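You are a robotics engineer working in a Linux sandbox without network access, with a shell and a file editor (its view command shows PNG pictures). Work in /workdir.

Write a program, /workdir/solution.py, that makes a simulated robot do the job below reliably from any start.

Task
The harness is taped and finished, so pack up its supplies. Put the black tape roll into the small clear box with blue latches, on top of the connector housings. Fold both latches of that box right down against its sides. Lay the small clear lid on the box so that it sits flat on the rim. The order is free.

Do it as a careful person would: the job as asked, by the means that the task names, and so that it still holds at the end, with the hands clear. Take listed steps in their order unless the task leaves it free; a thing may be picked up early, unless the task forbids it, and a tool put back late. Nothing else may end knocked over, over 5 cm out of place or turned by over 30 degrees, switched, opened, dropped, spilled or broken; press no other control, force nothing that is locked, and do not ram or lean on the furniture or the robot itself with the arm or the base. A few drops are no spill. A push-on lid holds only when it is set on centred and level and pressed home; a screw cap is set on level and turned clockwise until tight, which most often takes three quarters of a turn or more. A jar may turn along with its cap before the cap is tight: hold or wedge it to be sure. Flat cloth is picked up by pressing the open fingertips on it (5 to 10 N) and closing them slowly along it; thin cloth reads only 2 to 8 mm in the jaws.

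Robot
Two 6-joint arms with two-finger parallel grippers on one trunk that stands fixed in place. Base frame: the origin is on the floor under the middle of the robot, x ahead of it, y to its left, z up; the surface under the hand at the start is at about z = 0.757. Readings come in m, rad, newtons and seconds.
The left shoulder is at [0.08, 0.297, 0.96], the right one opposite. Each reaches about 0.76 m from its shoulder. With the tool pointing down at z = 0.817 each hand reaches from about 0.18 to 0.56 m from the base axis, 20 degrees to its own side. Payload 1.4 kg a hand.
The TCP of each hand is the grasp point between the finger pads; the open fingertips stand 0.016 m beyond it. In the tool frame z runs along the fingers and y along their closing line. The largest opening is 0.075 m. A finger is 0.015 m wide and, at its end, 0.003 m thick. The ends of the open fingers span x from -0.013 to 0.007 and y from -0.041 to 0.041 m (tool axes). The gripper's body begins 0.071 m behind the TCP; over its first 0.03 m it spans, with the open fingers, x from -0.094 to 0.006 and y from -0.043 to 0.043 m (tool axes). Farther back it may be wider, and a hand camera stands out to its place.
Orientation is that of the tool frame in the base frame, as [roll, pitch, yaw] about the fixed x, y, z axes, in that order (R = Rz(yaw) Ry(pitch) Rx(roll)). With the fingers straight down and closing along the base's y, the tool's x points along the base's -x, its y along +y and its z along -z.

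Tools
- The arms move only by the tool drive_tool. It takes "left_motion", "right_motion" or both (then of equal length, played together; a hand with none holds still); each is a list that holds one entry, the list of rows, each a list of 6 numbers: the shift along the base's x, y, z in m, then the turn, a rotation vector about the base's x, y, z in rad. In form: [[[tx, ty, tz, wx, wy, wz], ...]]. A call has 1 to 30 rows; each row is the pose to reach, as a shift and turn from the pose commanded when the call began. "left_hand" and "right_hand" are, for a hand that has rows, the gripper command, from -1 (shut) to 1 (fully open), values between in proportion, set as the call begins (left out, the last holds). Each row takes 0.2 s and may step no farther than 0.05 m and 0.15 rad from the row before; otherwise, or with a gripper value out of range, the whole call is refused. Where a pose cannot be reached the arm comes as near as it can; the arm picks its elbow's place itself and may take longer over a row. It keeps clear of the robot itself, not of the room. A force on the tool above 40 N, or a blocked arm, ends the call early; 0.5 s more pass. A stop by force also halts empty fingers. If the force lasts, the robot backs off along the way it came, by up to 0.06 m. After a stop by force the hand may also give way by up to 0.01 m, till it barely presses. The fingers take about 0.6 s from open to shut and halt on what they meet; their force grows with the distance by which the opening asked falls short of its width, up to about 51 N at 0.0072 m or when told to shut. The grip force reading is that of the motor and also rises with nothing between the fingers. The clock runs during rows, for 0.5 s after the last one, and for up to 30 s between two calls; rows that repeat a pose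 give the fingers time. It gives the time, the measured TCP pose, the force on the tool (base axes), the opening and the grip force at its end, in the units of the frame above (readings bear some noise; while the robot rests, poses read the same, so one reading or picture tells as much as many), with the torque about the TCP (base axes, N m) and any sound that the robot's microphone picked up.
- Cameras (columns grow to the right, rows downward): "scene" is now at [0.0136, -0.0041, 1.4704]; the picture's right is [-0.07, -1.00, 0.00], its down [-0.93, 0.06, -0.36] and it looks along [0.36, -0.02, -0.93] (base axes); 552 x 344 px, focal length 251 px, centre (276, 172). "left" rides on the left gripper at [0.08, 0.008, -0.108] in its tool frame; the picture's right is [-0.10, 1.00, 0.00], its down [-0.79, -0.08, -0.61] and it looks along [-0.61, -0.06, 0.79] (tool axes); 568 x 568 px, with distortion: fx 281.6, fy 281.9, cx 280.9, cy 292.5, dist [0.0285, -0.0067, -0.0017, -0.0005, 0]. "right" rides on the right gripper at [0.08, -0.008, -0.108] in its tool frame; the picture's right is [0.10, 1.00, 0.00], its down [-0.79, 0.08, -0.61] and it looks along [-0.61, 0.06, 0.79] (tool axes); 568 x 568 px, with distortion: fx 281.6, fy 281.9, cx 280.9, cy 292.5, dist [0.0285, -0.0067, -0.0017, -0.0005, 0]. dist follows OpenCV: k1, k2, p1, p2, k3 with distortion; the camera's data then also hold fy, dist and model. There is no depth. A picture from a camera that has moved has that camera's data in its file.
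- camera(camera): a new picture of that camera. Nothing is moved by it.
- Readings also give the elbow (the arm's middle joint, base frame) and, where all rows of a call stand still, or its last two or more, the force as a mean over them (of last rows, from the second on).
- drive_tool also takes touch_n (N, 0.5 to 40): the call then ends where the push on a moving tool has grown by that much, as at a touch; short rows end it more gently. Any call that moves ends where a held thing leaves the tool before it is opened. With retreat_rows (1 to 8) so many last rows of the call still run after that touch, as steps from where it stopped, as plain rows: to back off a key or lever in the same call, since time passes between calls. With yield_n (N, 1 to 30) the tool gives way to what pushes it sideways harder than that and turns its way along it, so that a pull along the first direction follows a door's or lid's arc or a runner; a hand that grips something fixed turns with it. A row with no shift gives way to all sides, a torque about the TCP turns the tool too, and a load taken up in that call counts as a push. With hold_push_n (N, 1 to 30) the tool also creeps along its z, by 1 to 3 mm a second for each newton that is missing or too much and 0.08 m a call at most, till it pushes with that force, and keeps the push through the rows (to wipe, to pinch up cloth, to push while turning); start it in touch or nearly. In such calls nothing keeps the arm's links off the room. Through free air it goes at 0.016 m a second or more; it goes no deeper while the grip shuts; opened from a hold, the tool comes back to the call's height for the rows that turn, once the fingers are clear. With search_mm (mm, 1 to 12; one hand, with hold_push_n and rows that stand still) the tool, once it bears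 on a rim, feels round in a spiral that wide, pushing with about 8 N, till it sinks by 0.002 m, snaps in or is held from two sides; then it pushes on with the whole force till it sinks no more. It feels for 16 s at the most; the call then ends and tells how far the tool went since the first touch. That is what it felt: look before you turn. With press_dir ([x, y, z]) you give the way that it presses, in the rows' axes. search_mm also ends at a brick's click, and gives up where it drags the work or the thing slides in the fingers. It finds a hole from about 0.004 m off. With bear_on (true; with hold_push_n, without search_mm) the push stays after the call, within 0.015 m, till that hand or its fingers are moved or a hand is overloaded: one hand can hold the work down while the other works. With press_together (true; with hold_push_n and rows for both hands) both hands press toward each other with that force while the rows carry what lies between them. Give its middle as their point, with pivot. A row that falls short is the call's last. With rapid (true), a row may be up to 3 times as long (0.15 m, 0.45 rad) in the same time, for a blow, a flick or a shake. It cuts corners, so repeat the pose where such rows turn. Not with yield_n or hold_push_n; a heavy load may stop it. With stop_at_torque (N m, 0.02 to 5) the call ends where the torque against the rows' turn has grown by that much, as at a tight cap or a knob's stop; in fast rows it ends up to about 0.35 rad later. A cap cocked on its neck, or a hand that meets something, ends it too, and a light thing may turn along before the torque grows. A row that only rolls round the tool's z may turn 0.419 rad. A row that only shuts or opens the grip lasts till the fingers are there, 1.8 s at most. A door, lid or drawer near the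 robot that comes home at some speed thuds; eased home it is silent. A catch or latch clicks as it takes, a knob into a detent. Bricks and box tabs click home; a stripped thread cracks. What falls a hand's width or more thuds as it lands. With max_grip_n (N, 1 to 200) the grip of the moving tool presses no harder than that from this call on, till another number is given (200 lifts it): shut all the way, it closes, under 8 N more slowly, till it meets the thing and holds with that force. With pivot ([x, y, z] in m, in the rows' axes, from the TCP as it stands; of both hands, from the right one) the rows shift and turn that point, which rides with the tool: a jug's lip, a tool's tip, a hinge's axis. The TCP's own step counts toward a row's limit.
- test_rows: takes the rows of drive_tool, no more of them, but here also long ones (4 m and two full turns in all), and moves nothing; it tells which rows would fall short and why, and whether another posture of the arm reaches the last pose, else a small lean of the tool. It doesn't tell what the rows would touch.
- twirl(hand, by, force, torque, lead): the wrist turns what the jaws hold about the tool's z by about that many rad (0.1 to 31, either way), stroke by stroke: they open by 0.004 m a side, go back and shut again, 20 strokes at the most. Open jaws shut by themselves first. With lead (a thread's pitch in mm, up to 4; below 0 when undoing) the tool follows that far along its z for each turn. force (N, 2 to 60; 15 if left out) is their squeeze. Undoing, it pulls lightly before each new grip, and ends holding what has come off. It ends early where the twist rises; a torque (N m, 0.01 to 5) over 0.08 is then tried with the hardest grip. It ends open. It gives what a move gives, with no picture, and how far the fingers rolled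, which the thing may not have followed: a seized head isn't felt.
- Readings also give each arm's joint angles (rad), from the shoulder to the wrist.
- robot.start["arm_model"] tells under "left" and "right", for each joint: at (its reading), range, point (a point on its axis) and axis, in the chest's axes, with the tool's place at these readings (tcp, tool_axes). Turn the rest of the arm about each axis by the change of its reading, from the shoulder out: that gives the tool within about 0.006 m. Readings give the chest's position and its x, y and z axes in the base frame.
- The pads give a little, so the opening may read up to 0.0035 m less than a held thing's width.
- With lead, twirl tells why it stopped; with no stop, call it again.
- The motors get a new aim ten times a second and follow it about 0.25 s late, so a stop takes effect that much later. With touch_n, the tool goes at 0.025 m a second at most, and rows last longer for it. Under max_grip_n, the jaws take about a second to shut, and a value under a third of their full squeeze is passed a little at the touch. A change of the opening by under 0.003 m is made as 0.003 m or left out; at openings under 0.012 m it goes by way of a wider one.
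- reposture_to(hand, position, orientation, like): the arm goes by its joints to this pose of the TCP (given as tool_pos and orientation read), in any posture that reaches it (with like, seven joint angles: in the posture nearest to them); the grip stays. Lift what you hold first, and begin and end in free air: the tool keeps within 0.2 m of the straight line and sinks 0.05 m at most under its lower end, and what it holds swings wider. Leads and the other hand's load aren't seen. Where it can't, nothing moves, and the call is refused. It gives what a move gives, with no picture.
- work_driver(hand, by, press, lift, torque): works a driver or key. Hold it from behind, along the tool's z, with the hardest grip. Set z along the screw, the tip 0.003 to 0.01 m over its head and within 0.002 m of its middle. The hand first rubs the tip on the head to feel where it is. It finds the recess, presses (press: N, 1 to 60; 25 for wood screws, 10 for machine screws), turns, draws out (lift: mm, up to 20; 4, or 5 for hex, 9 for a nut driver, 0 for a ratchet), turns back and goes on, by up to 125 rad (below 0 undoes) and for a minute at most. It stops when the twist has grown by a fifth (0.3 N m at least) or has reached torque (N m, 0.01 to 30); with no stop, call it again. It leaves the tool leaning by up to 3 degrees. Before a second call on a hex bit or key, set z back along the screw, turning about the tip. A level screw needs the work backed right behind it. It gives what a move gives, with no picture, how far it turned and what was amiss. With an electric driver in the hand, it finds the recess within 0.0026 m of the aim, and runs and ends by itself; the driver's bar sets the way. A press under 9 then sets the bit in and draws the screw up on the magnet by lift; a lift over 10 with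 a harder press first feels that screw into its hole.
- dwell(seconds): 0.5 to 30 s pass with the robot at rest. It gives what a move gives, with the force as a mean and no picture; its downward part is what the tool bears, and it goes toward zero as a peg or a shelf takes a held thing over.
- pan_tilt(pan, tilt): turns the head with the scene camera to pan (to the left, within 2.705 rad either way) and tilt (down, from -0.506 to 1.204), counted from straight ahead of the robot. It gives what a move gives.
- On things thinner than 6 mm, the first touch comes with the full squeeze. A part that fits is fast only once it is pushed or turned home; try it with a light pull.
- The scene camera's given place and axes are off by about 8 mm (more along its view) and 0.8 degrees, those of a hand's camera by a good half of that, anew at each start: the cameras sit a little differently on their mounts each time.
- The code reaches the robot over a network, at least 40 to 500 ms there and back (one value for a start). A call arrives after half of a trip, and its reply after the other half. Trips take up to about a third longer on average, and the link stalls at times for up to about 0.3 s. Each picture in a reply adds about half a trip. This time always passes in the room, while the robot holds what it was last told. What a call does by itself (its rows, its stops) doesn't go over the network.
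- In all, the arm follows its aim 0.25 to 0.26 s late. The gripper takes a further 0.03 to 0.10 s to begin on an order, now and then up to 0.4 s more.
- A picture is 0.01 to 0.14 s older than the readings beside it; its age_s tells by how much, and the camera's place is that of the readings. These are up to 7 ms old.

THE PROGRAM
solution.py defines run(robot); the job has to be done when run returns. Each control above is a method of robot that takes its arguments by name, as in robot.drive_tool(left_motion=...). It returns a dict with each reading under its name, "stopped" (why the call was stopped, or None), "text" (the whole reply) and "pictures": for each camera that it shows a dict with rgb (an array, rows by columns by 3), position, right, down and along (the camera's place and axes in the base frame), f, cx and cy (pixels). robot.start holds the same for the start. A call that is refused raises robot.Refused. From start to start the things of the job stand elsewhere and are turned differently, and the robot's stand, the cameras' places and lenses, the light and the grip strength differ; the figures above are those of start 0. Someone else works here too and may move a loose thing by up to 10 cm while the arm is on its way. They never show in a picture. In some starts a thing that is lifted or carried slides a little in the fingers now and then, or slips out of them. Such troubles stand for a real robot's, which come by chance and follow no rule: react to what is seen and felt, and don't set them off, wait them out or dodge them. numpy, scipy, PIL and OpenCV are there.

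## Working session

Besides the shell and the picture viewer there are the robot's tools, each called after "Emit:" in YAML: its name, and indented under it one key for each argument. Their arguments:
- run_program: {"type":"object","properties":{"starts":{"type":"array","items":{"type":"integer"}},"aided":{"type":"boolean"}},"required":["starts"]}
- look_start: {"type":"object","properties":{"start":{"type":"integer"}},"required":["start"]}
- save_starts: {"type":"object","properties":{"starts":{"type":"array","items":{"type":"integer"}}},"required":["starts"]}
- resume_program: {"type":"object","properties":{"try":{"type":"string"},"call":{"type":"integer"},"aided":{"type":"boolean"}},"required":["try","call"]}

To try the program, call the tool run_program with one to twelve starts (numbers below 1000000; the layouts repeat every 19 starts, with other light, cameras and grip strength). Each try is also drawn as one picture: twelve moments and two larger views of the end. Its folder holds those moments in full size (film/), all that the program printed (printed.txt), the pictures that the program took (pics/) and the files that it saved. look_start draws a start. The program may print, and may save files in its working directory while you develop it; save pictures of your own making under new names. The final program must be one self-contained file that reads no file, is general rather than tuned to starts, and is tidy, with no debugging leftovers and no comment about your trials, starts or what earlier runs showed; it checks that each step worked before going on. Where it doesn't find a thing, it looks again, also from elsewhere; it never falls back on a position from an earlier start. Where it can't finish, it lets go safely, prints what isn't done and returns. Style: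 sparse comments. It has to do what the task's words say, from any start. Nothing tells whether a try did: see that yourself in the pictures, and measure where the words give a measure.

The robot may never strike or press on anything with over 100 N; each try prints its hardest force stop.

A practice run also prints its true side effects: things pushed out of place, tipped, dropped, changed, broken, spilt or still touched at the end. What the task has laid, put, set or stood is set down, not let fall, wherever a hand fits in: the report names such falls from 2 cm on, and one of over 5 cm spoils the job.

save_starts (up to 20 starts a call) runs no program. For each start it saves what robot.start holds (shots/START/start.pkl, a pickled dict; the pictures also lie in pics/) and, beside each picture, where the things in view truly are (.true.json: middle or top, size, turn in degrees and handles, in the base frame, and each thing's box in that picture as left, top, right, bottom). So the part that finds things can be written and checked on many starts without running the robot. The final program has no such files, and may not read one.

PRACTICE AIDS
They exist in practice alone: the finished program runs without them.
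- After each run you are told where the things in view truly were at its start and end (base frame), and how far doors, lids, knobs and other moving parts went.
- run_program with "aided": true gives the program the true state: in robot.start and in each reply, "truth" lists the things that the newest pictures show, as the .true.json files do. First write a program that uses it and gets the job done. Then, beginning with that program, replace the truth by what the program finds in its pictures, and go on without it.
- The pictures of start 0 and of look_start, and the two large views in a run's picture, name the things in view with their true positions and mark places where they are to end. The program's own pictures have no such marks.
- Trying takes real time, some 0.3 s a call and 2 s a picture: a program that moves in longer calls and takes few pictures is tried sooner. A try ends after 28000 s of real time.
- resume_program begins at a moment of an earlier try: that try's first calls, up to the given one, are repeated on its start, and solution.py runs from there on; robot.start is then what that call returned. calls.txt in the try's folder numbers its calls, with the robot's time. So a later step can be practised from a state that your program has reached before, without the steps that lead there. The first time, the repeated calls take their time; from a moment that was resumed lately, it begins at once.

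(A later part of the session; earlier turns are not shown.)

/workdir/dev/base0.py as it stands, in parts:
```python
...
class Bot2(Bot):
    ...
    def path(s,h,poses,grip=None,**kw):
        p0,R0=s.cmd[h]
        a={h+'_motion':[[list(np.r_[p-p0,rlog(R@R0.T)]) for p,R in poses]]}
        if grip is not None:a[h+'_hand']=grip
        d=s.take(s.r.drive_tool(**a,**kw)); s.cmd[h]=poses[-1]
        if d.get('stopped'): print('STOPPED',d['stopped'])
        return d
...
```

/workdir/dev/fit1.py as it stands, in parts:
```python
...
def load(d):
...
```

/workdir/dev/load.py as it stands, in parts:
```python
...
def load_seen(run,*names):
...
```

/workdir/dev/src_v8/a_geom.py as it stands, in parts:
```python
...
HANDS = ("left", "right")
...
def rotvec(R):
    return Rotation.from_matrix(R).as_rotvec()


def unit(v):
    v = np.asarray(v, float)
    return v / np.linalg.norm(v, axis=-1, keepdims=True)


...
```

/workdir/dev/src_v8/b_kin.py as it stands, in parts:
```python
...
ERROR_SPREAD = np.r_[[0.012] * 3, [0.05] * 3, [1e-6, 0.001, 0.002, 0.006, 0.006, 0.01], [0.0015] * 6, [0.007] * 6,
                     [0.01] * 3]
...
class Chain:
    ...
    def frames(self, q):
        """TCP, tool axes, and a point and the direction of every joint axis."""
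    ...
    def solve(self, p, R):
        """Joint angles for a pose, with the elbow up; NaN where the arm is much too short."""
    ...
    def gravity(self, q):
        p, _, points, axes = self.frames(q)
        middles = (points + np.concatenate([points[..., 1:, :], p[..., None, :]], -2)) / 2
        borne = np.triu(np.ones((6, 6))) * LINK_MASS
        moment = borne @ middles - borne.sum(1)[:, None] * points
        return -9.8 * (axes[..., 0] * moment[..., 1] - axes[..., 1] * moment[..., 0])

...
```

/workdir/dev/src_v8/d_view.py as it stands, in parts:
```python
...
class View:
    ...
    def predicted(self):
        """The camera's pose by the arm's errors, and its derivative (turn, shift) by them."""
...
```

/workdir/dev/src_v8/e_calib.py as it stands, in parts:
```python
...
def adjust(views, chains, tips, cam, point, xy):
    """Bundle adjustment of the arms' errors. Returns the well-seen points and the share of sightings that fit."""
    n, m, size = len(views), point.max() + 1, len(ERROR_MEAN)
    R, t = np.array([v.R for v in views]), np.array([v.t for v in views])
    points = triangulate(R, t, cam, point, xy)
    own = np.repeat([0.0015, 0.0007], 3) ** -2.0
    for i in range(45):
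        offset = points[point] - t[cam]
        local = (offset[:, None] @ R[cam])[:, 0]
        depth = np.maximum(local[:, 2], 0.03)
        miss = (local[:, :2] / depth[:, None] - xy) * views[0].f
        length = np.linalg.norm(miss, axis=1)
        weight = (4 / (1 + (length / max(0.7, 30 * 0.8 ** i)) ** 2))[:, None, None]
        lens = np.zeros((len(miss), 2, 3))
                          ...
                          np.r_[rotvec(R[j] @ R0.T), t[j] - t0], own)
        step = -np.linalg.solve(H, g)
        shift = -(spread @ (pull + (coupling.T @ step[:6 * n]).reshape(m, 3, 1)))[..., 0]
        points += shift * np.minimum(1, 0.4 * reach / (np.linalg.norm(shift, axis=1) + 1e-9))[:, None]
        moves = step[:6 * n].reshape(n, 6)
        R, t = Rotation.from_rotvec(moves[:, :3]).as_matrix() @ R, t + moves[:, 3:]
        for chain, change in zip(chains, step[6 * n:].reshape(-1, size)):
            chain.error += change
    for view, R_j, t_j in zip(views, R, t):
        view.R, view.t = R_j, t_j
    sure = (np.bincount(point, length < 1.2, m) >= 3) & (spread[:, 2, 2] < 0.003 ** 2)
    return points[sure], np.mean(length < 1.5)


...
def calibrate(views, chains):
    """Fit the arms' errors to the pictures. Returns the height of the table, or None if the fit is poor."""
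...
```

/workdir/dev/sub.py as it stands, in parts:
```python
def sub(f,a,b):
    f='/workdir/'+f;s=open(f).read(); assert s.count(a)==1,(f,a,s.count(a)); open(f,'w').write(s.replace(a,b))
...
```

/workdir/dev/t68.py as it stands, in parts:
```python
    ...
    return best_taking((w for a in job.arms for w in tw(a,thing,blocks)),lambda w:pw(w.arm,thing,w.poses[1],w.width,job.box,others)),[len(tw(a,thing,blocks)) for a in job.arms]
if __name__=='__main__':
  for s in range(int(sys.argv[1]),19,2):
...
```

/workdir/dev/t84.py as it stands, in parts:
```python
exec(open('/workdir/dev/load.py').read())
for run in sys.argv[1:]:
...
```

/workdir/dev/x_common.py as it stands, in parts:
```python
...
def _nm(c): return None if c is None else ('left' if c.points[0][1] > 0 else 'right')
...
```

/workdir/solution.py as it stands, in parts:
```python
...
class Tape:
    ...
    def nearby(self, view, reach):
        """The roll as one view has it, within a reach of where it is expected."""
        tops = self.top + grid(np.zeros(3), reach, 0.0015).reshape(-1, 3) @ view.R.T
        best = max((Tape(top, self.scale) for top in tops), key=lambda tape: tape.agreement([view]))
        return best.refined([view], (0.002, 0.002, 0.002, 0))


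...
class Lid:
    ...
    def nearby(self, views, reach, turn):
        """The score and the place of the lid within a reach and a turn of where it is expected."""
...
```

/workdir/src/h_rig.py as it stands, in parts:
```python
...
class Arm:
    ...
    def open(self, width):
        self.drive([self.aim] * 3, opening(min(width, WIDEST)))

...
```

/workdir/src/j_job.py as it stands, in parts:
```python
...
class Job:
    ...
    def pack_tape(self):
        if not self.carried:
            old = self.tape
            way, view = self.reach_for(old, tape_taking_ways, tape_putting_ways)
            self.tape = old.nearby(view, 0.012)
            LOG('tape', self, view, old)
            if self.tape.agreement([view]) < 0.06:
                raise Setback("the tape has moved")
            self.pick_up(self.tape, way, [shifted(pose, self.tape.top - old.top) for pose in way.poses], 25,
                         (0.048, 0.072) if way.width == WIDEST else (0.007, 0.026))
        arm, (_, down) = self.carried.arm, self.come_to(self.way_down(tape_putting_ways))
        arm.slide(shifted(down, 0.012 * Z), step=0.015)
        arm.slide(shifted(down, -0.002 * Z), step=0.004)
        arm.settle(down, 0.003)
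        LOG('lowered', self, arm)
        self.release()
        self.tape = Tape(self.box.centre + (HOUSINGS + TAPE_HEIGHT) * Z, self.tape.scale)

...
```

```bash
cd /workdir && export OMP_NUM_THREADS=1 OPENBLAS_NUM_THREADS=1 && sed -n 55,94p src/e_calib.py && cat > dev/t85.py <<'EOF'
src=open('/workdir/dev/load.py').read()
exec(src)
code=open('/workdir/src/e_calib.py').read().replace('own = np.repeat([0.0015, 0.0007], 3) ** -2.0','own = np.repeat(OWN, 3) ** -2.0').replace('    for view, R_j, t_j in zip(views, R, t):','    for j, v in enumerate(views): v.good = int(((cam == j) & (length < 1.2)).sum())\n    for view, R_j, t_j in zip(views, R, t):')
exec(code)
OWN=[0.008,0.004]
for run in sys.argv[1:]:
    t0=time.time()
    S=[s for s in load_seen(run,*['obs%d'%n for n in range(5)]) if s[0]=='obs']
    ch={_nm(s[1].chain):s[1].chain for s in S[:27]}
    V=[s[1] for s in S]
    for v in V: v.chain=ch[_nm(v.chain)]
    e0={k:c.error.copy() for k,c in ch.items()}
    tab=calibrate(V,list(ch.values()))
    out=[]
    for k,c in ch.items(): c.error=e0[k]
    for i,v in enumerate(V):
        t,R,J=v.predicted()
        out.append(dict(i=i,arm=_nm(v.chain),q=v.q,slack=v.slack,g=v.chain.gravity(v.q),J=J,res=np.r_[rotvec(v.R@R.T),v.t-t],good=v.good,pts=v.chain.frames(v.q)[2],t=t))
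    pickle.dump(out,open('/workdir/dev/ba_%s.pkl'%run,'wb'))
    print(run,len(V),tab,'%.0f s'%(time.time()-t0),flush=True)
EOF
(timeout 550 python3 dev/t85.py 062_start221 062_start217 062_start226 062_start223 &  timeout 550 python3 dev/t85.py 054_start202 062_start222 061_start210 061_start216; wait)
```

```text
    if min(len(a[0]), len(b[0])) < 20:
        return None
    likeness = a[1] @ b[1].T
    i, j = np.arange(len(likeness)), likeness.argmax(1)
    best, mutual = likeness[i, j], likeness.argmax(0)[j] == i
    likeness[i, j] = 0
    keep = mutual & (1 - best < 0.64 * (1 - likeness.max(1)))
    i, j = i[keep], j[keep]
    if len(i) < 20:
        return None
    E, fits = cv2.findEssentialMat(a[0][i], b[0][j], np.eye(3), cv2.USAC_MAGSAC, 0.999, 0.004)
    if E is None or fits.sum() < 16:
        return None
    fits = fits.ravel() > 0
    miss = min(np.linalg.norm(rotvec(R @ turn.T)) for R in cv2.decomposeEssentialMat(E[:3])[:2])
    return (i[fits], j[fits]) if miss < 0.25 else None


def link_tracks(views, found):
    """Join matches into points seen three times or more: view, point and image position of each sighting."""
    first = np.r_[0, np.cumsum([len(f[0]) for f in found])]
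    ends = [np.zeros((2, 0), int)]
    for a, b in itertools.combinations(range(len(views)), 2):
        shared = match(found[a], found[b], views[b].R.T @ views[a].R)
        if shared is not None:
            ends.append(np.array([first[a] + shared[0], first[b] + shared[1]]))
    ends = np.concatenate(ends, axis=1)
    graph = sparse.coo_matrix((np.ones(ends.shape[1]), ends), shape=(first[-1],) * 2)
    track = sparse.csgraph.connected_components(graph, directed=False)[1]
    cam = np.repeat(np.arange(len(views)), np.diff(first))
    count = np.bincount(track)
    distinct = np.bincount(np.unique(track * len(views) + cam) // len(views))
    keep = ((count >= 3) & (count == distinct))[track]
    return cam[keep], np.unique(track[keep], return_inverse=True)[1], np.concatenate([f[0] for f in found])[keep]


def log_grey(view):
    return np.log(view.rgb.mean(2) + 20)


054_start202 59 0.75 39 s
062_start221 63 0.7515000000000001 66 s
062_start222 59 0.753 43 s
062_start217 59 0.749 36 s
061_start210 59 0.7605000000000001 30 s
062_start226 59 0.757 35 s
061_start216 59 0.7525000000000001 43 s
062_start223 59 0.762 39 s
```

```bash
cd /workdir && export OMP_NUM_THREADS=1 OPENBLAS_NUM_THREADS=1 && cat > dev/t86.py <<'EOF'
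exec(open('/workdir/dev/load.py').read())
W=1/np.repeat([0.0015,0.0007],3)
def extra(o,name):
    j=o['J'][:,:6]
    if name=='none': return np.zeros((6,0)),[]
    if name=='scale': return j*(o['q']-[0,0.3,1.6,0.8,1.57,0]),[0.02]*6
    if name=='harm': return np.c_[j*np.sin(o['q']),j*np.cos(o['q'])],[0.02]*12
    if name=='harm2': return np.c_[j*np.sin(2*o['q']),j*np.cos(2*o['q'])],[0.02]*12
    if name=='tanh': return j*np.tanh(o['g']/0.1),[0.01]*6
    if name=='links': return np.r_[np.zeros((3,3)),unit(np.diff(o['pts'][1:5],axis=0)).T],[0.01]*3
def fit(L,name):
    A=np.concatenate([np.c_[o['J'],extra(o,name)[0]]*W[:,None] for o in L]);b=np.concatenate([o['res']*W for o in L])
    sp=np.r_[ERROR_SPREAD,extra(L[0],name)[1]]
    x=np.linalg.solve(A.T@A+np.diag(sp**-2.),A.T@b)
    return x,((b-A@x).reshape(-1,6)/W)
if __name__=='__main__':
  for f in sorted(glob.glob('/workdir/dev/ba_0*.pkl')):
    O=pickle.load(open(f,'rb'))
    for arm in HANDS:
        L=[o for o in O if o['arm']==arm and o['good']>25]
        r0=np.array([o['res'] for o in L])
        s='%s %s n %d raw %.1f/%.1f'%(f[-16:-4],arm[0],len(L),1e3*r0[:,:3].std(0).mean(),1e3*r0[:,3:].std(0).mean())
        for name in ('none','scale','harm','harm2','tanh','links'):
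            x,r=fit(L,name); s+=' %s %.2f/%.2f'%(name,1e3*r[:,:3].std(),1e3*r[:,3:].std())
        print(s)
  for f in ('062_start221','054_start202'):
    O=pickle.load(open('/workdir/dev/ba_%s.pkl'%f,'rb'))
    L=[o for o in O if o['arm']=='right' and o['good']>10]; x,r=fit(L,'none')
    for o,rr in zip(L,r):
        if o['q'][2]<1.1: print(o['i'],o['good'],(o['q']*100).round(),(o['res']*1e3).round(),(rr*1e3).round(1))
    print(x*1e3)
EOF
python3 dev/t86.py
```

```text
054_start202 l n 14 raw 3.3/2.3 none 2.70/2.08 scale 2.49/1.96 harm 2.39/1.91 harm2 2.52/1.82 tanh 2.72/2.07 links 2.70/2.00
054_start202 r n 13 raw 10.0/3.8 none 10.36/3.63 scale 10.17/3.63 harm 9.95/3.55 harm2 9.87/3.55 tanh 10.33/3.63 links 10.35/3.60
061_start210 l n 13 raw 3.9/1.6 none 3.71/1.36 scale 3.54/1.28 harm 3.40/1.27 harm2 3.36/1.32 tanh 3.66/1.35 links 3.67/1.32
061_start210 r n 6 raw 1.2/1.1 none 0.59/0.93 scale 0.55/0.78 harm 0.54/0.68 harm2 0.43/0.54 tanh 0.59/0.93 links 0.59/0.81
061_start216 l n 25 raw 3.7/1.6 none 3.28/1.57 scale 3.25/1.55 harm 3.19/1.54 harm2 3.10/1.56 tanh 3.28/1.57 links 3.29/1.56
061_start216 r n 12 raw 2.2/1.1 none 1.66/1.02 scale 1.41/0.77 harm 1.37/0.78 harm2 1.39/0.81 tanh 1.66/1.02 links 1.51/0.65
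062_start217 l n 12 raw 1.6/0.8 none 1.47/0.58 scale 1.42/0.58 harm 1.40/0.57 harm2 1.37/0.56 tanh 1.41/0.56 links 1.46/0.56
062_start217 r n 12 raw 1.8/0.9 none 1.56/0.72 scale 1.52/0.70 harm 1.32/0.68 harm2 1.32/0.65 tanh 1.56/0.73 links 1.55/0.70
062_start221 l n 22 raw 3.2/1.3 none 2.92/1.27 scale 2.76/1.25 harm 2.64/1.23 harm2 2.59/1.22 tanh 2.92/1.27 links 2.87/1.23
062_start221 r n 30 raw 4.3/2.3 none 3.15/1.67 scale 2.61/1.59 harm 2.44/1.35 harm2 2.46/1.42 tanh 3.15/1.67 links 3.18/1.56
062_start222 l n 19 raw 1.4/0.6 none 1.18/0.51 scale 1.12/0.45 harm 1.05/0.47 harm2 1.02/0.47 tanh 1.17/0.50 links 1.16/0.46
062_start222 r n 23 raw 1.1/0.7 none 0.84/0.60 scale 0.84/0.53 harm 0.76/0.52 harm2 0.75/0.54 tanh 0.85/0.60 links 0.84/0.50
062_start223 l n 19 raw 2.6/1.2 none 2.33/1.08 scale 2.29/1.00 harm 2.12/1.00 harm2 2.01/1.02 tanh 2.33/1.08 links 2.32/0.94
062_start223 r n 17 raw 3.4/1.8 none 2.64/1.48 scale 2.53/1.48 harm 2.36/1.44 harm2 2.33/1.44 tanh 2.64/1.48 links 2.64/1.44
062_start226 l n 12 raw 1.8/0.8 none 1.38/0.67 scale 1.33/0.64 harm 1.29/0.62 harm2 1.25/0.61 tanh 1.27/0.69 links 1.36/0.56
062_start226 r n 18 raw 2.1/0.8 none 1.92/0.78 scale 1.87/0.74 harm 1.77/0.76 harm2 1.74/0.77 tanh 1.91/0.78 links 1.91/0.76
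25 65 [  52.   92.   78.  104.  141. -126.] [-11.  14.  -3.  -6.  -4.  -4.] [-4.   4.2 -3.4 -4.3 -1.7 -1.7]
31 48 [ 48.  93.  72.  98. 173. -70.] [-8. 16. -4. -7. -3. -5.] [-3.1  6.1 -1.7 -4.1 -1.6 -2.9]
34 211 [ 59.  85.  87. 113. 160. 138.] [-9. 14. -3. -3. -2. -1.] [-1.5  5.9 -3.1 -1.2 -1.2 -0. ]
39 33 [ 18.  83.  88.  83. 142.  91.] [-9. 13. -7. -5. -1. -4.] [-5.3  4.2 -5.1 -3.2 -1.  -2.4]
40 303 [ 67.  67. 105.  85. 170. 120.] [-7.  4.  1.  1.  0. -1.] [ 0.6 -2.1  1.6  2.8  1.1 -0.2]
42 138 [  76.   96.   72.  106.  147. -147.] [-13.  13.  -5.  -5.  -4.  -3.] [-2.   4.3 -2.  -3.3 -0.9 -1.2]
52 179 [ 63.  73.  99. 104. 149.  31.] [-8.  6.  1. -0. -1.  2.] [-1.1 -2.   1.   1.5  0.2  1.7]
61 129 [  74.   99.   64.  110.  148. -116.] [-14.  16.  -7.  -6.  -5.  -4.] [-4.   6.2 -4.9 -4.1 -2.  -1.8]
62 157 [ 58.  66. 107. 104. 164. 154.] [-5.  4.  2.  1.  1. -1.] [ 2.2 -2.4  1.9  1.9  1.   0.2]
[ -0.2 -10.1  -9.6  48.8   1.7  -4.8   0.    1.6  -6.6   2.6  -1.4  -9.9  -0.2  -0.3   0.2   0.5  -0.6  -1.6  -0.5  -2.5   4.7   0.5   0.9  -1.7   0.1   0.  -11.2]
17 113 [ 90.  74. 107.  91. 184. 180.] [ 1.  1.  4.  1.  1. -2.] [1.3 1.  3.  2.  0.6 3.1]
34 47 [ 59.  85.  86. 113. 160. 139.] [ 39.   8.   1.  -3. -12. -11.] [ 37.5   8.7   0.5  -0.8 -11.8  -5.5]
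42 47 [  76.   94.   76.  103.  147. -146.] [-2.  6. -3. -4. -2. -8.] [-4.4  4.7 -2.4 -3.4 -2.  -1.9]
47 58 [ 49.  74.  88. 118. 145.  73.] [-5.  7. -3. -3.  0. -5.] [-5.9  4.8 -4.1  0.8  0.7  1.1]
50 34 [  72.   79.  106.   76.  150. -128.] [ 6.  2. -0.  2.  0. -4.] [ 3.7 -0.   0.8  1.1 -1.2  0.9]
55 58 [ 48.  83.  68. 122. 143.  80.] [-7. 14. -4. -5. -1. -7.] [-8.  12.  -5.3 -1.2 -0.2 -0.9]
58 28 [  69.   80.   78.  123.  151. -139.] [ 1.  8. -1. -3.  1. -8.] [-1.2  5.7 -0.9 -0.7  1.  -1.5]
[ -1.    7.4   3.4  31.6  -3.8 -15.2   0.   -0.   -7.5   0.4  -3.7  16.8  -0.8   0.2  -0.2  -1.5   0.   -0.4  -0.9  -8.3  11.8   1.    1.4   5.7  -3.7  -0.8  -6.9]
```

```bash
cd /workdir && python3 - <<'EOF'
import sys; sys.path.insert(0,'dev')
from sub import sub
sub('src/j_job.py','old.nearby(view, 0.012)','old.nearby(view, 0.0165)')
EOF
cat dev/final.sh; bash dev/final.sh; python3 dev/unused.py; wc solution.py; grep -n "LOG\|truth\|open(\"\|pickle" solution.py; sed -n 1,70p solution.py; grep -c "#" solution.py
```

```text
#!/bin/bash
cd /workdir; cat src/[a-z]_*.py | grep -v "^\s*LOG(" > solution.py; python3 -c "import ast;ast.parse(open('solution.py').read())"; awk 'length>120{print FILENAME": "FNR": "length}' solution.py; wc -l solution.py
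1975 solution.py
unused def run
unused attrs set()
undefined set()
 1975 11745 94957 solution.py
"""Pack the tape roll into the clear box, fold its latches down and lay the lid on it."""
import collections
import contextlib
import itertools
import re

import cv2
import numpy as np
from scipy import ndimage, optimize, sparse
from scipy.spatial.transform import Rotation

HANDS = ("left", "right")
JOINTS = [0, 1, 3, 4, 5, 6]
X, Y, Z = np.eye(3)
DOWN = np.diag([-1.0, 1.0, -1.0])
WORK_AREA = np.array([0.5, 0.0, 0.757])  # middle of the table top within reach


# ---------------------------------------------------------------- geometry

def rot(v):
    return cv2.Rodrigues(np.asarray(v, float))[0]


def rotvec(R):
    return Rotation.from_matrix(R).as_rotvec()


def unit(v):
    v = np.asarray(v, float)
    return v / np.linalg.norm(v, axis=-1, keepdims=True)


def square_up(M):
    U, _, V = np.linalg.svd(M)
    return U @ V


def skew(v):
    S = np.zeros(v.shape[:-1] + (3, 3))
    S[..., 2, 1], S[..., 0, 2], S[..., 1, 0] = v[..., 0], v[..., 1], v[..., 2]
    return S - np.swapaxes(S, -1, -2)


def wrap(angle, period=2 * np.pi):
    return (angle + period / 2) % period - period / 2


def level(angle):
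    return np.array([np.cos(angle), np.sin(angle), 0.0])


def heading(v):
    return np.arctan2(v[1], v[0])


def tool(yaw, lean=0.0, roll=0.0):
    """Fingers down with the camera behind them along yaw, leant forward, then rolled about the fingers."""
    return rot(yaw * Z) @ rot(-lean * Y) @ DOWN @ rot(roll * Z)


def turned(pose, point, turn):
    Q = rot(turn)
    return point + Q @ (pose[0] - point), Q @ pose[1]


def shifted(pose, shift):
    return pose[0] + shift, pose[1]


40
```

Emit:
run_program:
  starts: [300,301,302,303,304,305,306,307,308,309,310,311]

```text
start 300: the program ran to its end; ended at 689 s after 319 calls; force stops 0; side effects: none; picture: runs/063_start300/film.png
truly, at the start (base frame, m): left latch of the small parts box middle [0.569, 0.083, 0.831], turned to 180.0 degrees (shut 0.0, open 180.0); right latch of the small parts box middle [0.468, 0.008, 0.831], turned to 180.0 degrees (shut 0.0, open 180.0); insulating tape middle [0.623, -0.057, 0.777], turned 24.0 degrees; small parts box middle [0.519, 0.046, 0.795], turned -143.0 degrees; small box lid middle [0.371, -0.065, 0.777], turned 131.0 degrees; small box rim top [0.519, 0.046, 0.822], turned -143.0 degrees; connector housing middle [0.504, 0.015, 0.776], turned -34.0 degrees; connector housing middle [0.485, 0.04, 0.776], turned -45.0 degrees; grey lead terminal farther from the olive bench middle [0.543, -0.195, 0.769], turned 159.0 degrees; connector housing middle [0.522, -0.009, 0.776], turned -166.0 degrees; connector housing middle [0.467, 0.064, 0.776], turned 145.0 degrees; connector housing middle [0.528, 0.033, 0.776], turned -144.0 degrees; connector housing middle [0.546, 0.009, 0.776], turned -74.0 degrees; connector housing middle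 [0.51, 0.058, 0.776], turned -124.0 degrees; connector housing middle [0.491, 0.082, 0.776], turned 124.0 degrees; connector housing middle [0.552, 0.052, 0.776], turned 15.0 degrees
truly, at the end (base frame, m): left latch of the small parts box middle [0.57, 0.083, 0.802], turned to -0.0 degrees (shut 0.0, open 180.0); right latch of the small parts box middle [0.464, 0.008, 0.802], turned to -0.0 degrees (shut 0.0, open 180.0); insulating tape middle [0.519, 0.046, 0.79], turned 23.0 degrees; small parts box middle [0.517, 0.045, 0.795], turned -145.0 degrees; small box lid middle [0.518, 0.044, 0.832], turned -145.0 degrees; small box rim top [0.517, 0.045, 0.822], turned -145.0 degrees
truly, parts that move: left latch of the small parts box turns from 0 (shut) to 180 (open) degrees: 180 at the start, -0 to 180 on the way, -0 at the end; right latch of the small parts box turns from 0 (shut) to 180 (open) degrees: 180 at the start, -0 to 180 on the way, -0 at the end; tester power switch turns from -22 (shut) to 22 (open) degrees: -22 at the start, -22 to -22 on the way, -22 at the end; test button slides from 0 (shut) to 4 (open) mm: -0 at the start, -0 to -0 on the way, -0 at the end

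start 301: the program ran to its end; ended at 770 s after 352 calls; force stops 0; side effects: none; picture: runs/063_start301/film.png
truly, at the start (base frame, m): left latch of the small parts box middle [0.499, 0.181, 0.832], turned to 180.0 degrees (shut 0.0, open 180.0); right latch of the small parts box middle [0.486, 0.055, 0.832], turned to 180.0 degrees (shut 0.0, open 180.0); insulating tape middle [0.518, -0.238, 0.778], turned 71.0 degrees; small parts box middle [0.492, 0.118, 0.796], turned -96.0 degrees; small box lid middle [0.381, -0.135, 0.778], turned 80.0 degrees; small box rim top [0.492, 0.118, 0.823], turned -96.0 degrees; connector housing middle [0.444, 0.092, 0.777], turned -168.0 degrees; connector housing middle [0.474, 0.089, 0.777], turned 3.0 degrees; connector housing middle [0.447, 0.123, 0.777], turned 171.0 degrees; connector housing middle [0.477, 0.119, 0.777], turned -77.0 degrees; connector housing middle [0.504, 0.086, 0.777], turned 13.0 degrees; connector housing middle [0.45, 0.153, 0.777], turned -95.0 degrees; connector housing middle [0.507, 0.116, 0.777], turned -96.0 degrees; connector housing middle [0.535, 0.083, 0.777], turned -119.0 degrees; connector housing middle [0.48, 0.15, 0.777], turned 153.0 degrees; grey lead terminal farther from the olive bench middle [0.569, -0.171, 0.77], turned 170.0 degrees
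truly, at the end (base frame, m): left latch of the small parts box middle [0.502, 0.181, 0.803], turned to -0.0 degrees (shut 0.0, open 180.0); right latch of the small parts box middle [0.49, 0.051, 0.803], turned to -0.0 degrees (shut 0.0, open 180.0); insulating tape middle [0.5, 0.116, 0.792], turned 65.0 degrees; small parts box middle [0.496, 0.116, 0.796], turned -96.0 degrees; small box lid middle [0.495, 0.117, 0.833], turned 84.0 degrees; small box rim top [0.496, 0.116, 0.823], turned -96.0 degrees
truly, parts that move: left latch of the small parts box turns from 0 (shut) to 180 (open) degrees: 180 at the start, -0 to 180 on the way, -0 at the end; right latch of the small parts box turns from 0 (shut) to 180 (open) degrees: 180 at the start, -0 to 180 on the way, -0 at the end; test button slides from 0 (shut) to 4 (open) mm: -0 at the start, -0 to -0 on the way, -0 at the end; tester power switch turns from -22 (shut) to 22 (open) degrees: -22 at the start, -22 to -22 on the way, -22 at the end
Setback: a thing slipped from the left hand.

start 302: the program ran to its end; ended at 665 s after 313 calls; force stops 0; side effects: none; picture: runs/063_start302/film.png
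truly, at the start (base frame, m): left latch of the small parts box middle [0.527, 0.065, 0.824], turned to 180.0 degrees (shut 0.0, open 180.0); right latch of the small parts box middle [0.426, -0.01, 0.824], turned to 180.0 degrees (shut 0.0, open 180.0); insulating tape middle [0.424, -0.313, 0.77], turned -138.0 degrees; small parts box middle [0.477, 0.028, 0.788], turned -144.0 degrees; small box lid middle [0.339, -0.19, 0.77], turned -37.0 degrees; small box rim top [0.477, 0.028, 0.815], turned -144.0 degrees; connector housing middle [0.425, 0.046, 0.769], turned 145.0 degrees; connector housing middle [0.45, 0.064, 0.769], turned 123.0 degrees; connector housing middle [0.474, 0.082, 0.769], turned -143.0 degrees; connector housing middle [0.443, 0.022, 0.769], turned -45.0 degrees; connector housing middle [0.468, 0.04, 0.769], turned -124.0 degrees; connector housing middle [0.492, 0.058, 0.769], turned 105.0 degrees; connector housing middle [0.461, -0.003, 0.769], turned -35.0 degrees; connector housing middle [0.486, 0.015, 0.769], turned -144.0 degrees; connector housing middle [0.51, 0.033, 0.769], turned 15.0 degrees; connector housing middle [0.479, -0.027, 0.769], turned -167.0 degrees
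truly, at the end (base frame, m): left latch of the small parts box middle [0.534, 0.065, 0.795], turned to -0.0 degrees (shut 0.0, open 180.0); right latch of the small parts box middle [0.429, -0.011, 0.795], turned to -0.0 degrees (shut 0.0, open 180.0); insulating tape middle [0.479, 0.027, 0.783], turned -136.0 degrees; small parts box middle [0.481, 0.027, 0.788], turned -144.0 degrees; small box lid middle [0.48, 0.027, 0.825], turned 36.0 degrees; small box rim top [0.481, 0.027, 0.815], turned -144.0 degrees; small plug housing middle [0.577, -0.566, 0.777], turned 108.0 degrees; small plug housing middle [0.575, -0.577, 0.777], turned 159.0 degrees; grey lead terminal farther from the olive bench middle [0.511, -0.284, 0.762], turned 162.0 degrees
truly, parts that move: left latch of the small parts box turns from 0 (shut) to 180 (open) degrees: 180 at the start, -0 to 180 on the way, -0 at the end; right latch of the small parts box turns from 0 (shut) to 180 (open) degrees: 180 at the start, -0 to 180 on the way, -0 at the end; tester power switch turns from -22 (shut) to 22 (open) degrees: -22 at the start, -22 to -22 on the way, -22 at the end; test button slides from 0 (shut) to 4 (open) mm: -0 at the start, -0 to -0 on the way, -0 at the end

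start 303: the program ran to its end; ended at 661 s after 313 calls; force stops 0; side effects: none; picture: runs/063_start303/film.png
truly, at the start (base frame, m): left latch of the small parts box middle [0.54, -0.047, 0.819], turned to 180.0 degrees (shut 0.0, open 180.0); right latch of the small parts box middle [0.487, -0.162, 0.819], turned to 180.0 degrees (shut 0.0, open 180.0); insulating tape middle [0.475, -0.31, 0.765], turned 72.0 degrees; small parts box middle [0.514, -0.104, 0.783], turned -115.0 degrees; small box lid middle [0.317, -0.24, 0.765], turned 16.0 degrees; small box rim top [0.514, -0.104, 0.81], turned -115.0 degrees; connector housing middle [0.459, -0.113, 0.764], turned 174.0 degrees; connector housing middle [0.487, -0.126, 0.764], turned -16.0 degrees; connector housing middle [0.472, -0.085, 0.764], turned 152.0 degrees; connector housing middle [0.515, -0.139, 0.764], turned -6.0 degrees; connector housing middle [0.5, -0.098, 0.764], turned -95.0 degrees; connector housing middle [0.485, -0.058, 0.764], turned -114.0 degrees; grey lead terminal farther from the olive bench middle [0.545, -0.284, 0.757], turned 160.0 degrees; connector housing middle [0.543, -0.151, 0.764], turned -138.0 degrees; connector housing middle [0.528, -0.111, 0.764], turned -115.0 degrees; connector housing middle [0.512, -0.07, 0.764], turned 134.0 degrees
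truly, at the end (base frame, m): left latch of the small parts box middle [0.545, -0.05, 0.79], turned to -0.0 degrees (shut 0.0, open 180.0); right latch of the small parts box middle [0.492, -0.169, 0.79], turned to -0.0 degrees (shut 0.0, open 180.0); insulating tape middle [0.519, -0.11, 0.779], turned 73.0 degrees; small parts box middle [0.518, -0.109, 0.783], turned -114.0 degrees; small box lid middle [0.516, -0.11, 0.82], turned 66.0 degrees; small box rim top [0.518, -0.109, 0.81], turned -114.0 degrees
truly, parts that move: left latch of the small parts box turns from 0 (shut) to 180 (open) degrees: 180 at the start, -0 to 180 on the way, -0 at the end; right latch of the small parts box turns from 0 (shut) to 180 (open) degrees: 180 at the start, -0 to 180 on the way, -0 at the end; tester power switch turns from -22 (shut) to 22 (open) degrees: -22 at the start, -22 to -22 on the way, -22 at the end; test button slides from 0 (shut) to 4 (open) mm: -0 at the start, -0 to -0 on the way, -0 at the end

start 304: the simulator could not run this start; take another

start 305: the simulator could not run this start; take another

start 306: the program ran to its end; ended at 799 s after 326 calls; force stops 0; side effects: none; picture: runs/063_start306/film.png
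truly, at the start (base frame, m): left latch of the small parts box middle [0.535, 0.155, 0.82], turned to 180.0 degrees (shut 0.0, open 180.0); right latch of the small parts box middle [0.455, 0.058, 0.82], turned to 180.0 degrees (shut 0.0, open 180.0); insulating tape middle [0.474, -0.172, 0.765], turned 116.0 degrees; small parts box middle [0.495, 0.106, 0.784], turned -129.0 degrees; small box lid middle [0.326, -0.115, 0.767], turned 142.0 degrees; small box rim top [0.495, 0.106, 0.811], turned -129.0 degrees; connector housing middle [0.441, 0.112, 0.765], turned 159.0 degrees; connector housing middle [0.46, 0.135, 0.765], turned 137.0 degrees; connector housing middle [0.479, 0.159, 0.765], turned -129.0 degrees; connector housing middle [0.484, 0.116, 0.765], turned -110.0 degrees; connector housing middle [0.464, 0.092, 0.765], turned -31.0 degrees; connector housing middle [0.503, 0.14, 0.765], turned 119.0 degrees; connector housing middle [0.507, 0.097, 0.765], turned -130.0 degrees; connector housing middle [0.488, 0.073, 0.765], turned -20.0 degrees; connector housing middle [0.527, 0.12, 0.765], turned 29.0 degrees; connector housing middle [0.531, 0.077, 0.765], turned -61.0 degrees
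truly, at the end (base frame, m): left latch of the small parts box middle [0.537, 0.156, 0.791], turned to -0.0 degrees (shut 0.0, open 180.0); right latch of the small parts box middle [0.451, 0.059, 0.791], turned to -0.0 degrees (shut 0.0, open 180.0); insulating tape middle [0.493, 0.105, 0.779], turned 115.0 degrees; small parts box middle [0.494, 0.107, 0.784], turned -131.0 degrees; small box lid middle [0.493, 0.11, 0.822], turned -132.0 degrees; small box rim top [0.494, 0.107, 0.811], turned -131.0 degrees
truly, parts that move: left latch of the small parts box turns from 0 (shut) to 180 (open) degrees: 180 at the start, -0 to 180 on the way, -0 at the end; right latch of the small parts box turns from 0 (shut) to 180 (open) degrees: 180 at the start, -0 to 180 on the way, -0 at the end; tester power switch turns from -22 (shut) to 22 (open) degrees: -22 at the start, -22 to -22 on the way, -22 at the end; test button slides from 0 (shut) to 4 (open) mm: -0 at the start, -0 to -0 on the way, -0 at the end

start 307: the program ran to its end; ended at 844 s after 364 calls; force stops 0; side effects: none; picture: runs/063_start307/film.png
truly, at the start (base frame, m): left latch of the small parts box middle [0.605, 0.087, 0.833], turned to 180.0 degrees (shut 0.0, open 180.0); right latch of the small parts box middle [0.485, 0.124, 0.833], turned to 180.0 degrees (shut 0.0, open 180.0); insulating tape middle [0.638, -0.168, 0.778], turned -126.0 degrees; small parts box middle [0.545, 0.105, 0.796], turned 163.0 degrees; small box lid middle [0.357, -0.04, 0.779], turned 84.0 degrees; small box rim top [0.545, 0.105, 0.824], turned 163.0 degrees; connector housing middle [0.52, 0.129, 0.778], turned -99.0 degrees; connector housing middle [0.511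, 0.1, 0.778], turned -88.0 degrees; connector housing middle [0.502, 0.071, 0.778], turned 140.0 degrees; connector housing middle [0.529, 0.158, 0.778], turned 91.0 degrees; connector housing middle [0.55, 0.12, 0.778], turned -178.0 degrees; connector housing middle [0.54, 0.091, 0.778], turned 162.0 degrees; connector housing middle [0.531, 0.062, 0.778], turned -128.0 degrees; connector housing middle [0.559, 0.149, 0.778], turned 70.0 degrees; connector housing middle [0.57, 0.082, 0.778], turned -39.0 degrees; connector housing middle [0.579, 0.111, 0.778], turned 51.0 degrees
truly, at the end (base frame, m): left latch of the small parts box middle [0.607, 0.088, 0.803], turned to -0.0 degrees (shut 0.0, open 180.0); right latch of the small parts box middle [0.483, 0.127, 0.803], turned to -0.0 degrees (shut 0.0, open 180.0); insulating tape middle [0.555, 0.103, 0.792], turned -65.0 degrees; small parts box middle [0.545, 0.108, 0.796], turned 163.0 degrees; small box lid middle [0.543, 0.106, 0.834], turned 163.0 degrees; small box rim top [0.545, 0.108, 0.824], turned 163.0 degrees
truly, parts that move: left latch of the small parts box turns from 0 (shut) to 180 (open) degrees: 180 at the start, -0 to 180 on the way, -0 at the end; right latch of the small parts box turns from 0 (shut) to 180 (open) degrees: 180 at the start, -0 to 180 on the way, -0 at the end; tester power switch turns from -22 (shut) to 22 (open) degrees: -22 at the start, -22 to -22 on the way, -22 at the end; test button slides from 0 (shut) to 4 (open) mm: -0 at the start, -0 to -0 on the way, -0 at the end

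start 308: the simulator could not run this start; take another

start 309: the program ran to its end; ended at 721 s after 347 calls; force stops 0; side effects: none; picture: runs/063_start309/film.png
truly, at the start (base frame, m): left latch of the small parts box middle [0.561, 0.076, 0.83], turned to 180.0 degrees (shut 0.0, open 180.0); right latch of the small parts box middle [0.495, -0.031, 0.83], turned to 180.0 degrees (shut 0.0, open 180.0); insulating tape middle [0.586, -0.164, 0.775], turned 111.0 degrees; small parts box middle [0.528, 0.022, 0.794], turned -122.0 degrees; small box lid middle [0.415, -0.149, 0.777], turned 133.0 degrees; small box rim top [0.528, 0.022, 0.821], turned -122.0 degrees; connector housing middle [0.473, 0.021, 0.775], turned 166.0 degrees; connector housing middle [0.489, 0.046, 0.775], turned 145.0 degrees; grey lead terminal farther from the olive bench middle [0.519, -0.213, 0.768], turned 166.0 degrees; connector housing middle [0.505, 0.072, 0.775], turned -121.0 degrees; connector housing middle [0.499, 0.004, 0.775], turned -23.0 degrees; connector housing middle [0.515, 0.03, 0.775], turned -103.0 degrees; connector housing middle [0.525, -0.012, 0.775], turned -13.0 degrees; connector housing middle [0.531, 0.056, 0.775], turned 127.0 degrees; connector housing middle [0.551, -0.028, 0.775], turned -145.0 degrees; connector housing middle [0.541, 0.014, 0.775], turned -122.0 degrees
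truly, at the end (base frame, m): left latch of the small parts box middle [0.566, 0.078, 0.801], turned to -0.0 degrees (shut 0.0, open 180.0); right latch of the small parts box middle [0.495, -0.031, 0.801], turned to -0.0 degrees (shut 0.0, open 180.0); insulating tape middle [0.528, 0.022, 0.789], turned 126.0 degrees; small parts box middle [0.531, 0.024, 0.794], turned -123.0 degrees; small box lid middle [0.531, 0.022, 0.832], turned 56.0 degrees; small box rim top [0.531, 0.024, 0.821], turned -123.0 degrees
truly, parts that move: left latch of the small parts box turns from 0 (shut) to 180 (open) degrees: 180 at the start, -0 to 180 on the way, -0 at the end; right latch of the small parts box turns from 0 (shut) to 180 (open) degrees: 180 at the start, -0 to 180 on the way, -0 at the end; tester power switch turns from -22 (shut) to 22 (open) degrees: -22 at the start, -22 to -22 on the way, -22 at the end; test button slides from 0 (shut) to 4 (open) mm: -0 at the start, -0 to -0 on the way, -0 at the end
Setback: the lid is not where it was seen.

start 310: the program ran to its end; ended at 796 s after 358 calls; force stops 0; side effects: none; picture: runs/063_start310/film.png
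truly, at the start (base frame, m): left latch of the small parts box middle [0.558, -0.036, 0.814], turned to 180.0 degrees (shut 0.0, open 180.0); right latch of the small parts box middle [0.459, -0.114, 0.814], turned to 180.0 degrees (shut 0.0, open 180.0); insulating tape middle [0.43, -0.342, 0.759], turned 21.0 degrees; small parts box middle [0.508, -0.075, 0.778], turned -142.0 degrees; small box lid middle [0.354, -0.142, 0.76], turned -49.0 degrees; small box rim top [0.508, -0.075, 0.805], turned -142.0 degrees; grey lead terminal farther from the olive bench middle [0.496, -0.312, 0.752], turned 159.0 degrees; connector housing middle [0.475, -0.082, 0.759], turned -43.0 degrees; connector housing middle [0.494, -0.106, 0.759], turned -33.0 degrees; connector housing middle [0.513, -0.13, 0.759], turned -165.0 degrees; connector housing middle [0.456, -0.058, 0.759], turned 146.0 degrees; connector housing middle [0.499, -0.063, 0.759], turned -123.0 degrees; connector housing middle [0.518, -0.087, 0.759], turned -142.0 degrees; connector housing middle [0.537, -0.111, 0.759], turned -73.0 degrees; connector housing middle [0.48, -0.039, 0.759], turned 125.0 degrees; connector housing middle [0.542, -0.068, 0.759], turned 16.0 degrees
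truly, at the end (base frame, m): left latch of the small parts box middle [0.562, -0.033, 0.784], turned to -0.0 degrees (shut 0.0, open 180.0); right latch of the small parts box middle [0.456, -0.109, 0.784], turned to -0.0 degrees (shut 0.0, open 180.0); insulating tape middle [0.51, -0.073, 0.773], turned 23.0 degrees; small parts box middle [0.509, -0.071, 0.778], turned -144.0 degrees; small box lid middle [0.51, -0.071, 0.815], turned 35.0 degrees; small box rim top [0.509, -0.071, 0.805], turned -144.0 degrees; small plug housing middle [0.546, -0.597, 0.767], turned 105.0 degrees; small plug housing middle [0.544, -0.608, 0.767], turned 156.0 degrees; small plug housing middle [0.543, -0.603, 0.762], turned 132.0 degrees; grey lead terminal farther from the olive bench middle [0.496, -0.312, 0.752], turned 159.0 degrees; small plug housing middle [0.554, -0.616, 0.772], turned -174.0 degrees; small plug housing middle [0.559, -0.594, 0.768], turned 163.0 degrees; small plug housing middle [0.556, -0.584, 0.758], turned 38.0 degrees; small plug housing middle [0.567, -0.606, 0.772], turned -146.0 degrees; small plug housing middle [0.57, -0.582, 0.762], turned -75.0 degrees; small plug housing middle [0.564, -0.63, 0.772], turned 1.0 degrees
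truly, parts that move: left latch of the small parts box turns from 0 (shut) to 180 (open) degrees: 180 at the start, -0 to 180 on the way, -0 at the end; right latch of the small parts box turns from 0 (shut) to 180 (open) degrees: 180 at the start, -0 to 180 on the way, -0 at the end; tester power switch turns from -22 (shut) to 22 (open) degrees: -22 at the start, -22 to -22 on the way, -22 at the end; test button slides from 0 (shut) to 4 (open) mm: -0 at the start, -0 to -0 on the way, -0 at the end
Setback: the box is not as it was expected.

start 311: the program ran to its end; ended at 1065 s after 497 calls; force stops 0; side effects: none; picture: runs/063_start311/film.png
truly, at the start (base frame, m): left latch of the small parts box middle [0.632, -0.07, 0.819], turned to 180.0 degrees (shut 0.0, open 180.0); right latch of the small parts box middle [0.531, 0.005, 0.819], turned to 180.0 degrees (shut 0.0, open 180.0); insulating tape middle [0.591, -0.216, 0.764], turned 13.0 degrees; small parts box middle [0.582, -0.033, 0.783], turned 143.0 degrees; small box lid middle [0.342, -0.174, 0.765], turned 113.0 degrees; small box rim top [0.582, -0.033, 0.81], turned 143.0 degrees; grey lead terminal farther from the olive bench middle [0.516, -0.263, 0.757], turned 160.0 degrees; connector housing middle [0.53, -0.051, 0.764], turned 120.0 degrees; connector housing middle [0.554, -0.069, 0.764], turned -148.0 degrees; connector housing middle [0.548, -0.027, 0.764], turned -108.0 degrees; connector housing middle [0.579, -0.088, 0.764], turned -103.0 degrees; connector housing middle [0.572, -0.045, 0.764], turned 143.0 degrees; connector housing middle [0.566, -0.002, 0.764], turned -118.0 degrees; connector housing middle [0.597, -0.063, 0.764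], turned -59.0 degrees; connector housing middle [0.585, 0.022, 0.764], turned 71.0 degrees; 6-way harness connector middle [0.588, 0.121, 0.76], turned -140.0 degrees
truly, at the end (base frame, m): left latch of the small parts box middle [0.634, -0.072, 0.79], turned to -0.0 degrees (shut 0.0, open 180.0); right latch of the small parts box middle [0.53, 0.006, 0.79], turned to -0.0 degrees (shut 0.0, open 180.0); insulating tape middle [0.579, -0.036, 0.778], turned 42.0 degrees; small parts box middle [0.582, -0.033, 0.783], turned 143.0 degrees; small box lid middle [0.582, -0.035, 0.82], turned 143.0 degrees; small box rim top [0.582, -0.033, 0.81], turned 143.0 degrees; small plug housing middle [0.574, -0.558, 0.77], turned 157.0 degrees; small plug housing middle [0.576, -0.548, 0.771], turned 105.0 degrees
truly, parts that move: left latch of the small parts box turns from 0 (shut) to 180 (open) degrees: 180 at the start, -0 to 180 on the way, -0 at the end; right latch of the small parts box turns from 0 (shut) to 180 (open) degrees: 180 at the start, -0 to 180 on the way, -0 at the end; tester power switch turns from -22 (shut) to 22 (open) degrees: -22 at the start, -22 to -22 on the way, -22 at the end; test button slides from 0 (shut) to 4 (open) mm: -0 at the start, -0 to -0 on the way, -0 at the end
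Setback: the box is not as it was expected.
Setback: the box is not as it was expected.
```

```bash
cd /workdir && ls && wc -l solution.py && md5sum solution.py && grep -n "truth\|LOG\|open(" solution.py | head -20
```

```text
cal
dev
pics
runs
shots
solution.py
src
start0
1975 solution.py
dcb4487cc8d8ab9081c8f4f6fea60bfd  solution.py
1245:    def open(self, width):
1597:                arm.open(arm.width + 0.02)
1717:            arm.open(0.024)
1764:        arm.open(way.width)
1807:            arm.open(way.width)
1811:        arm.open(0.04)
1819:        arm.open(0.04)
1889:        arm.open(width)
```

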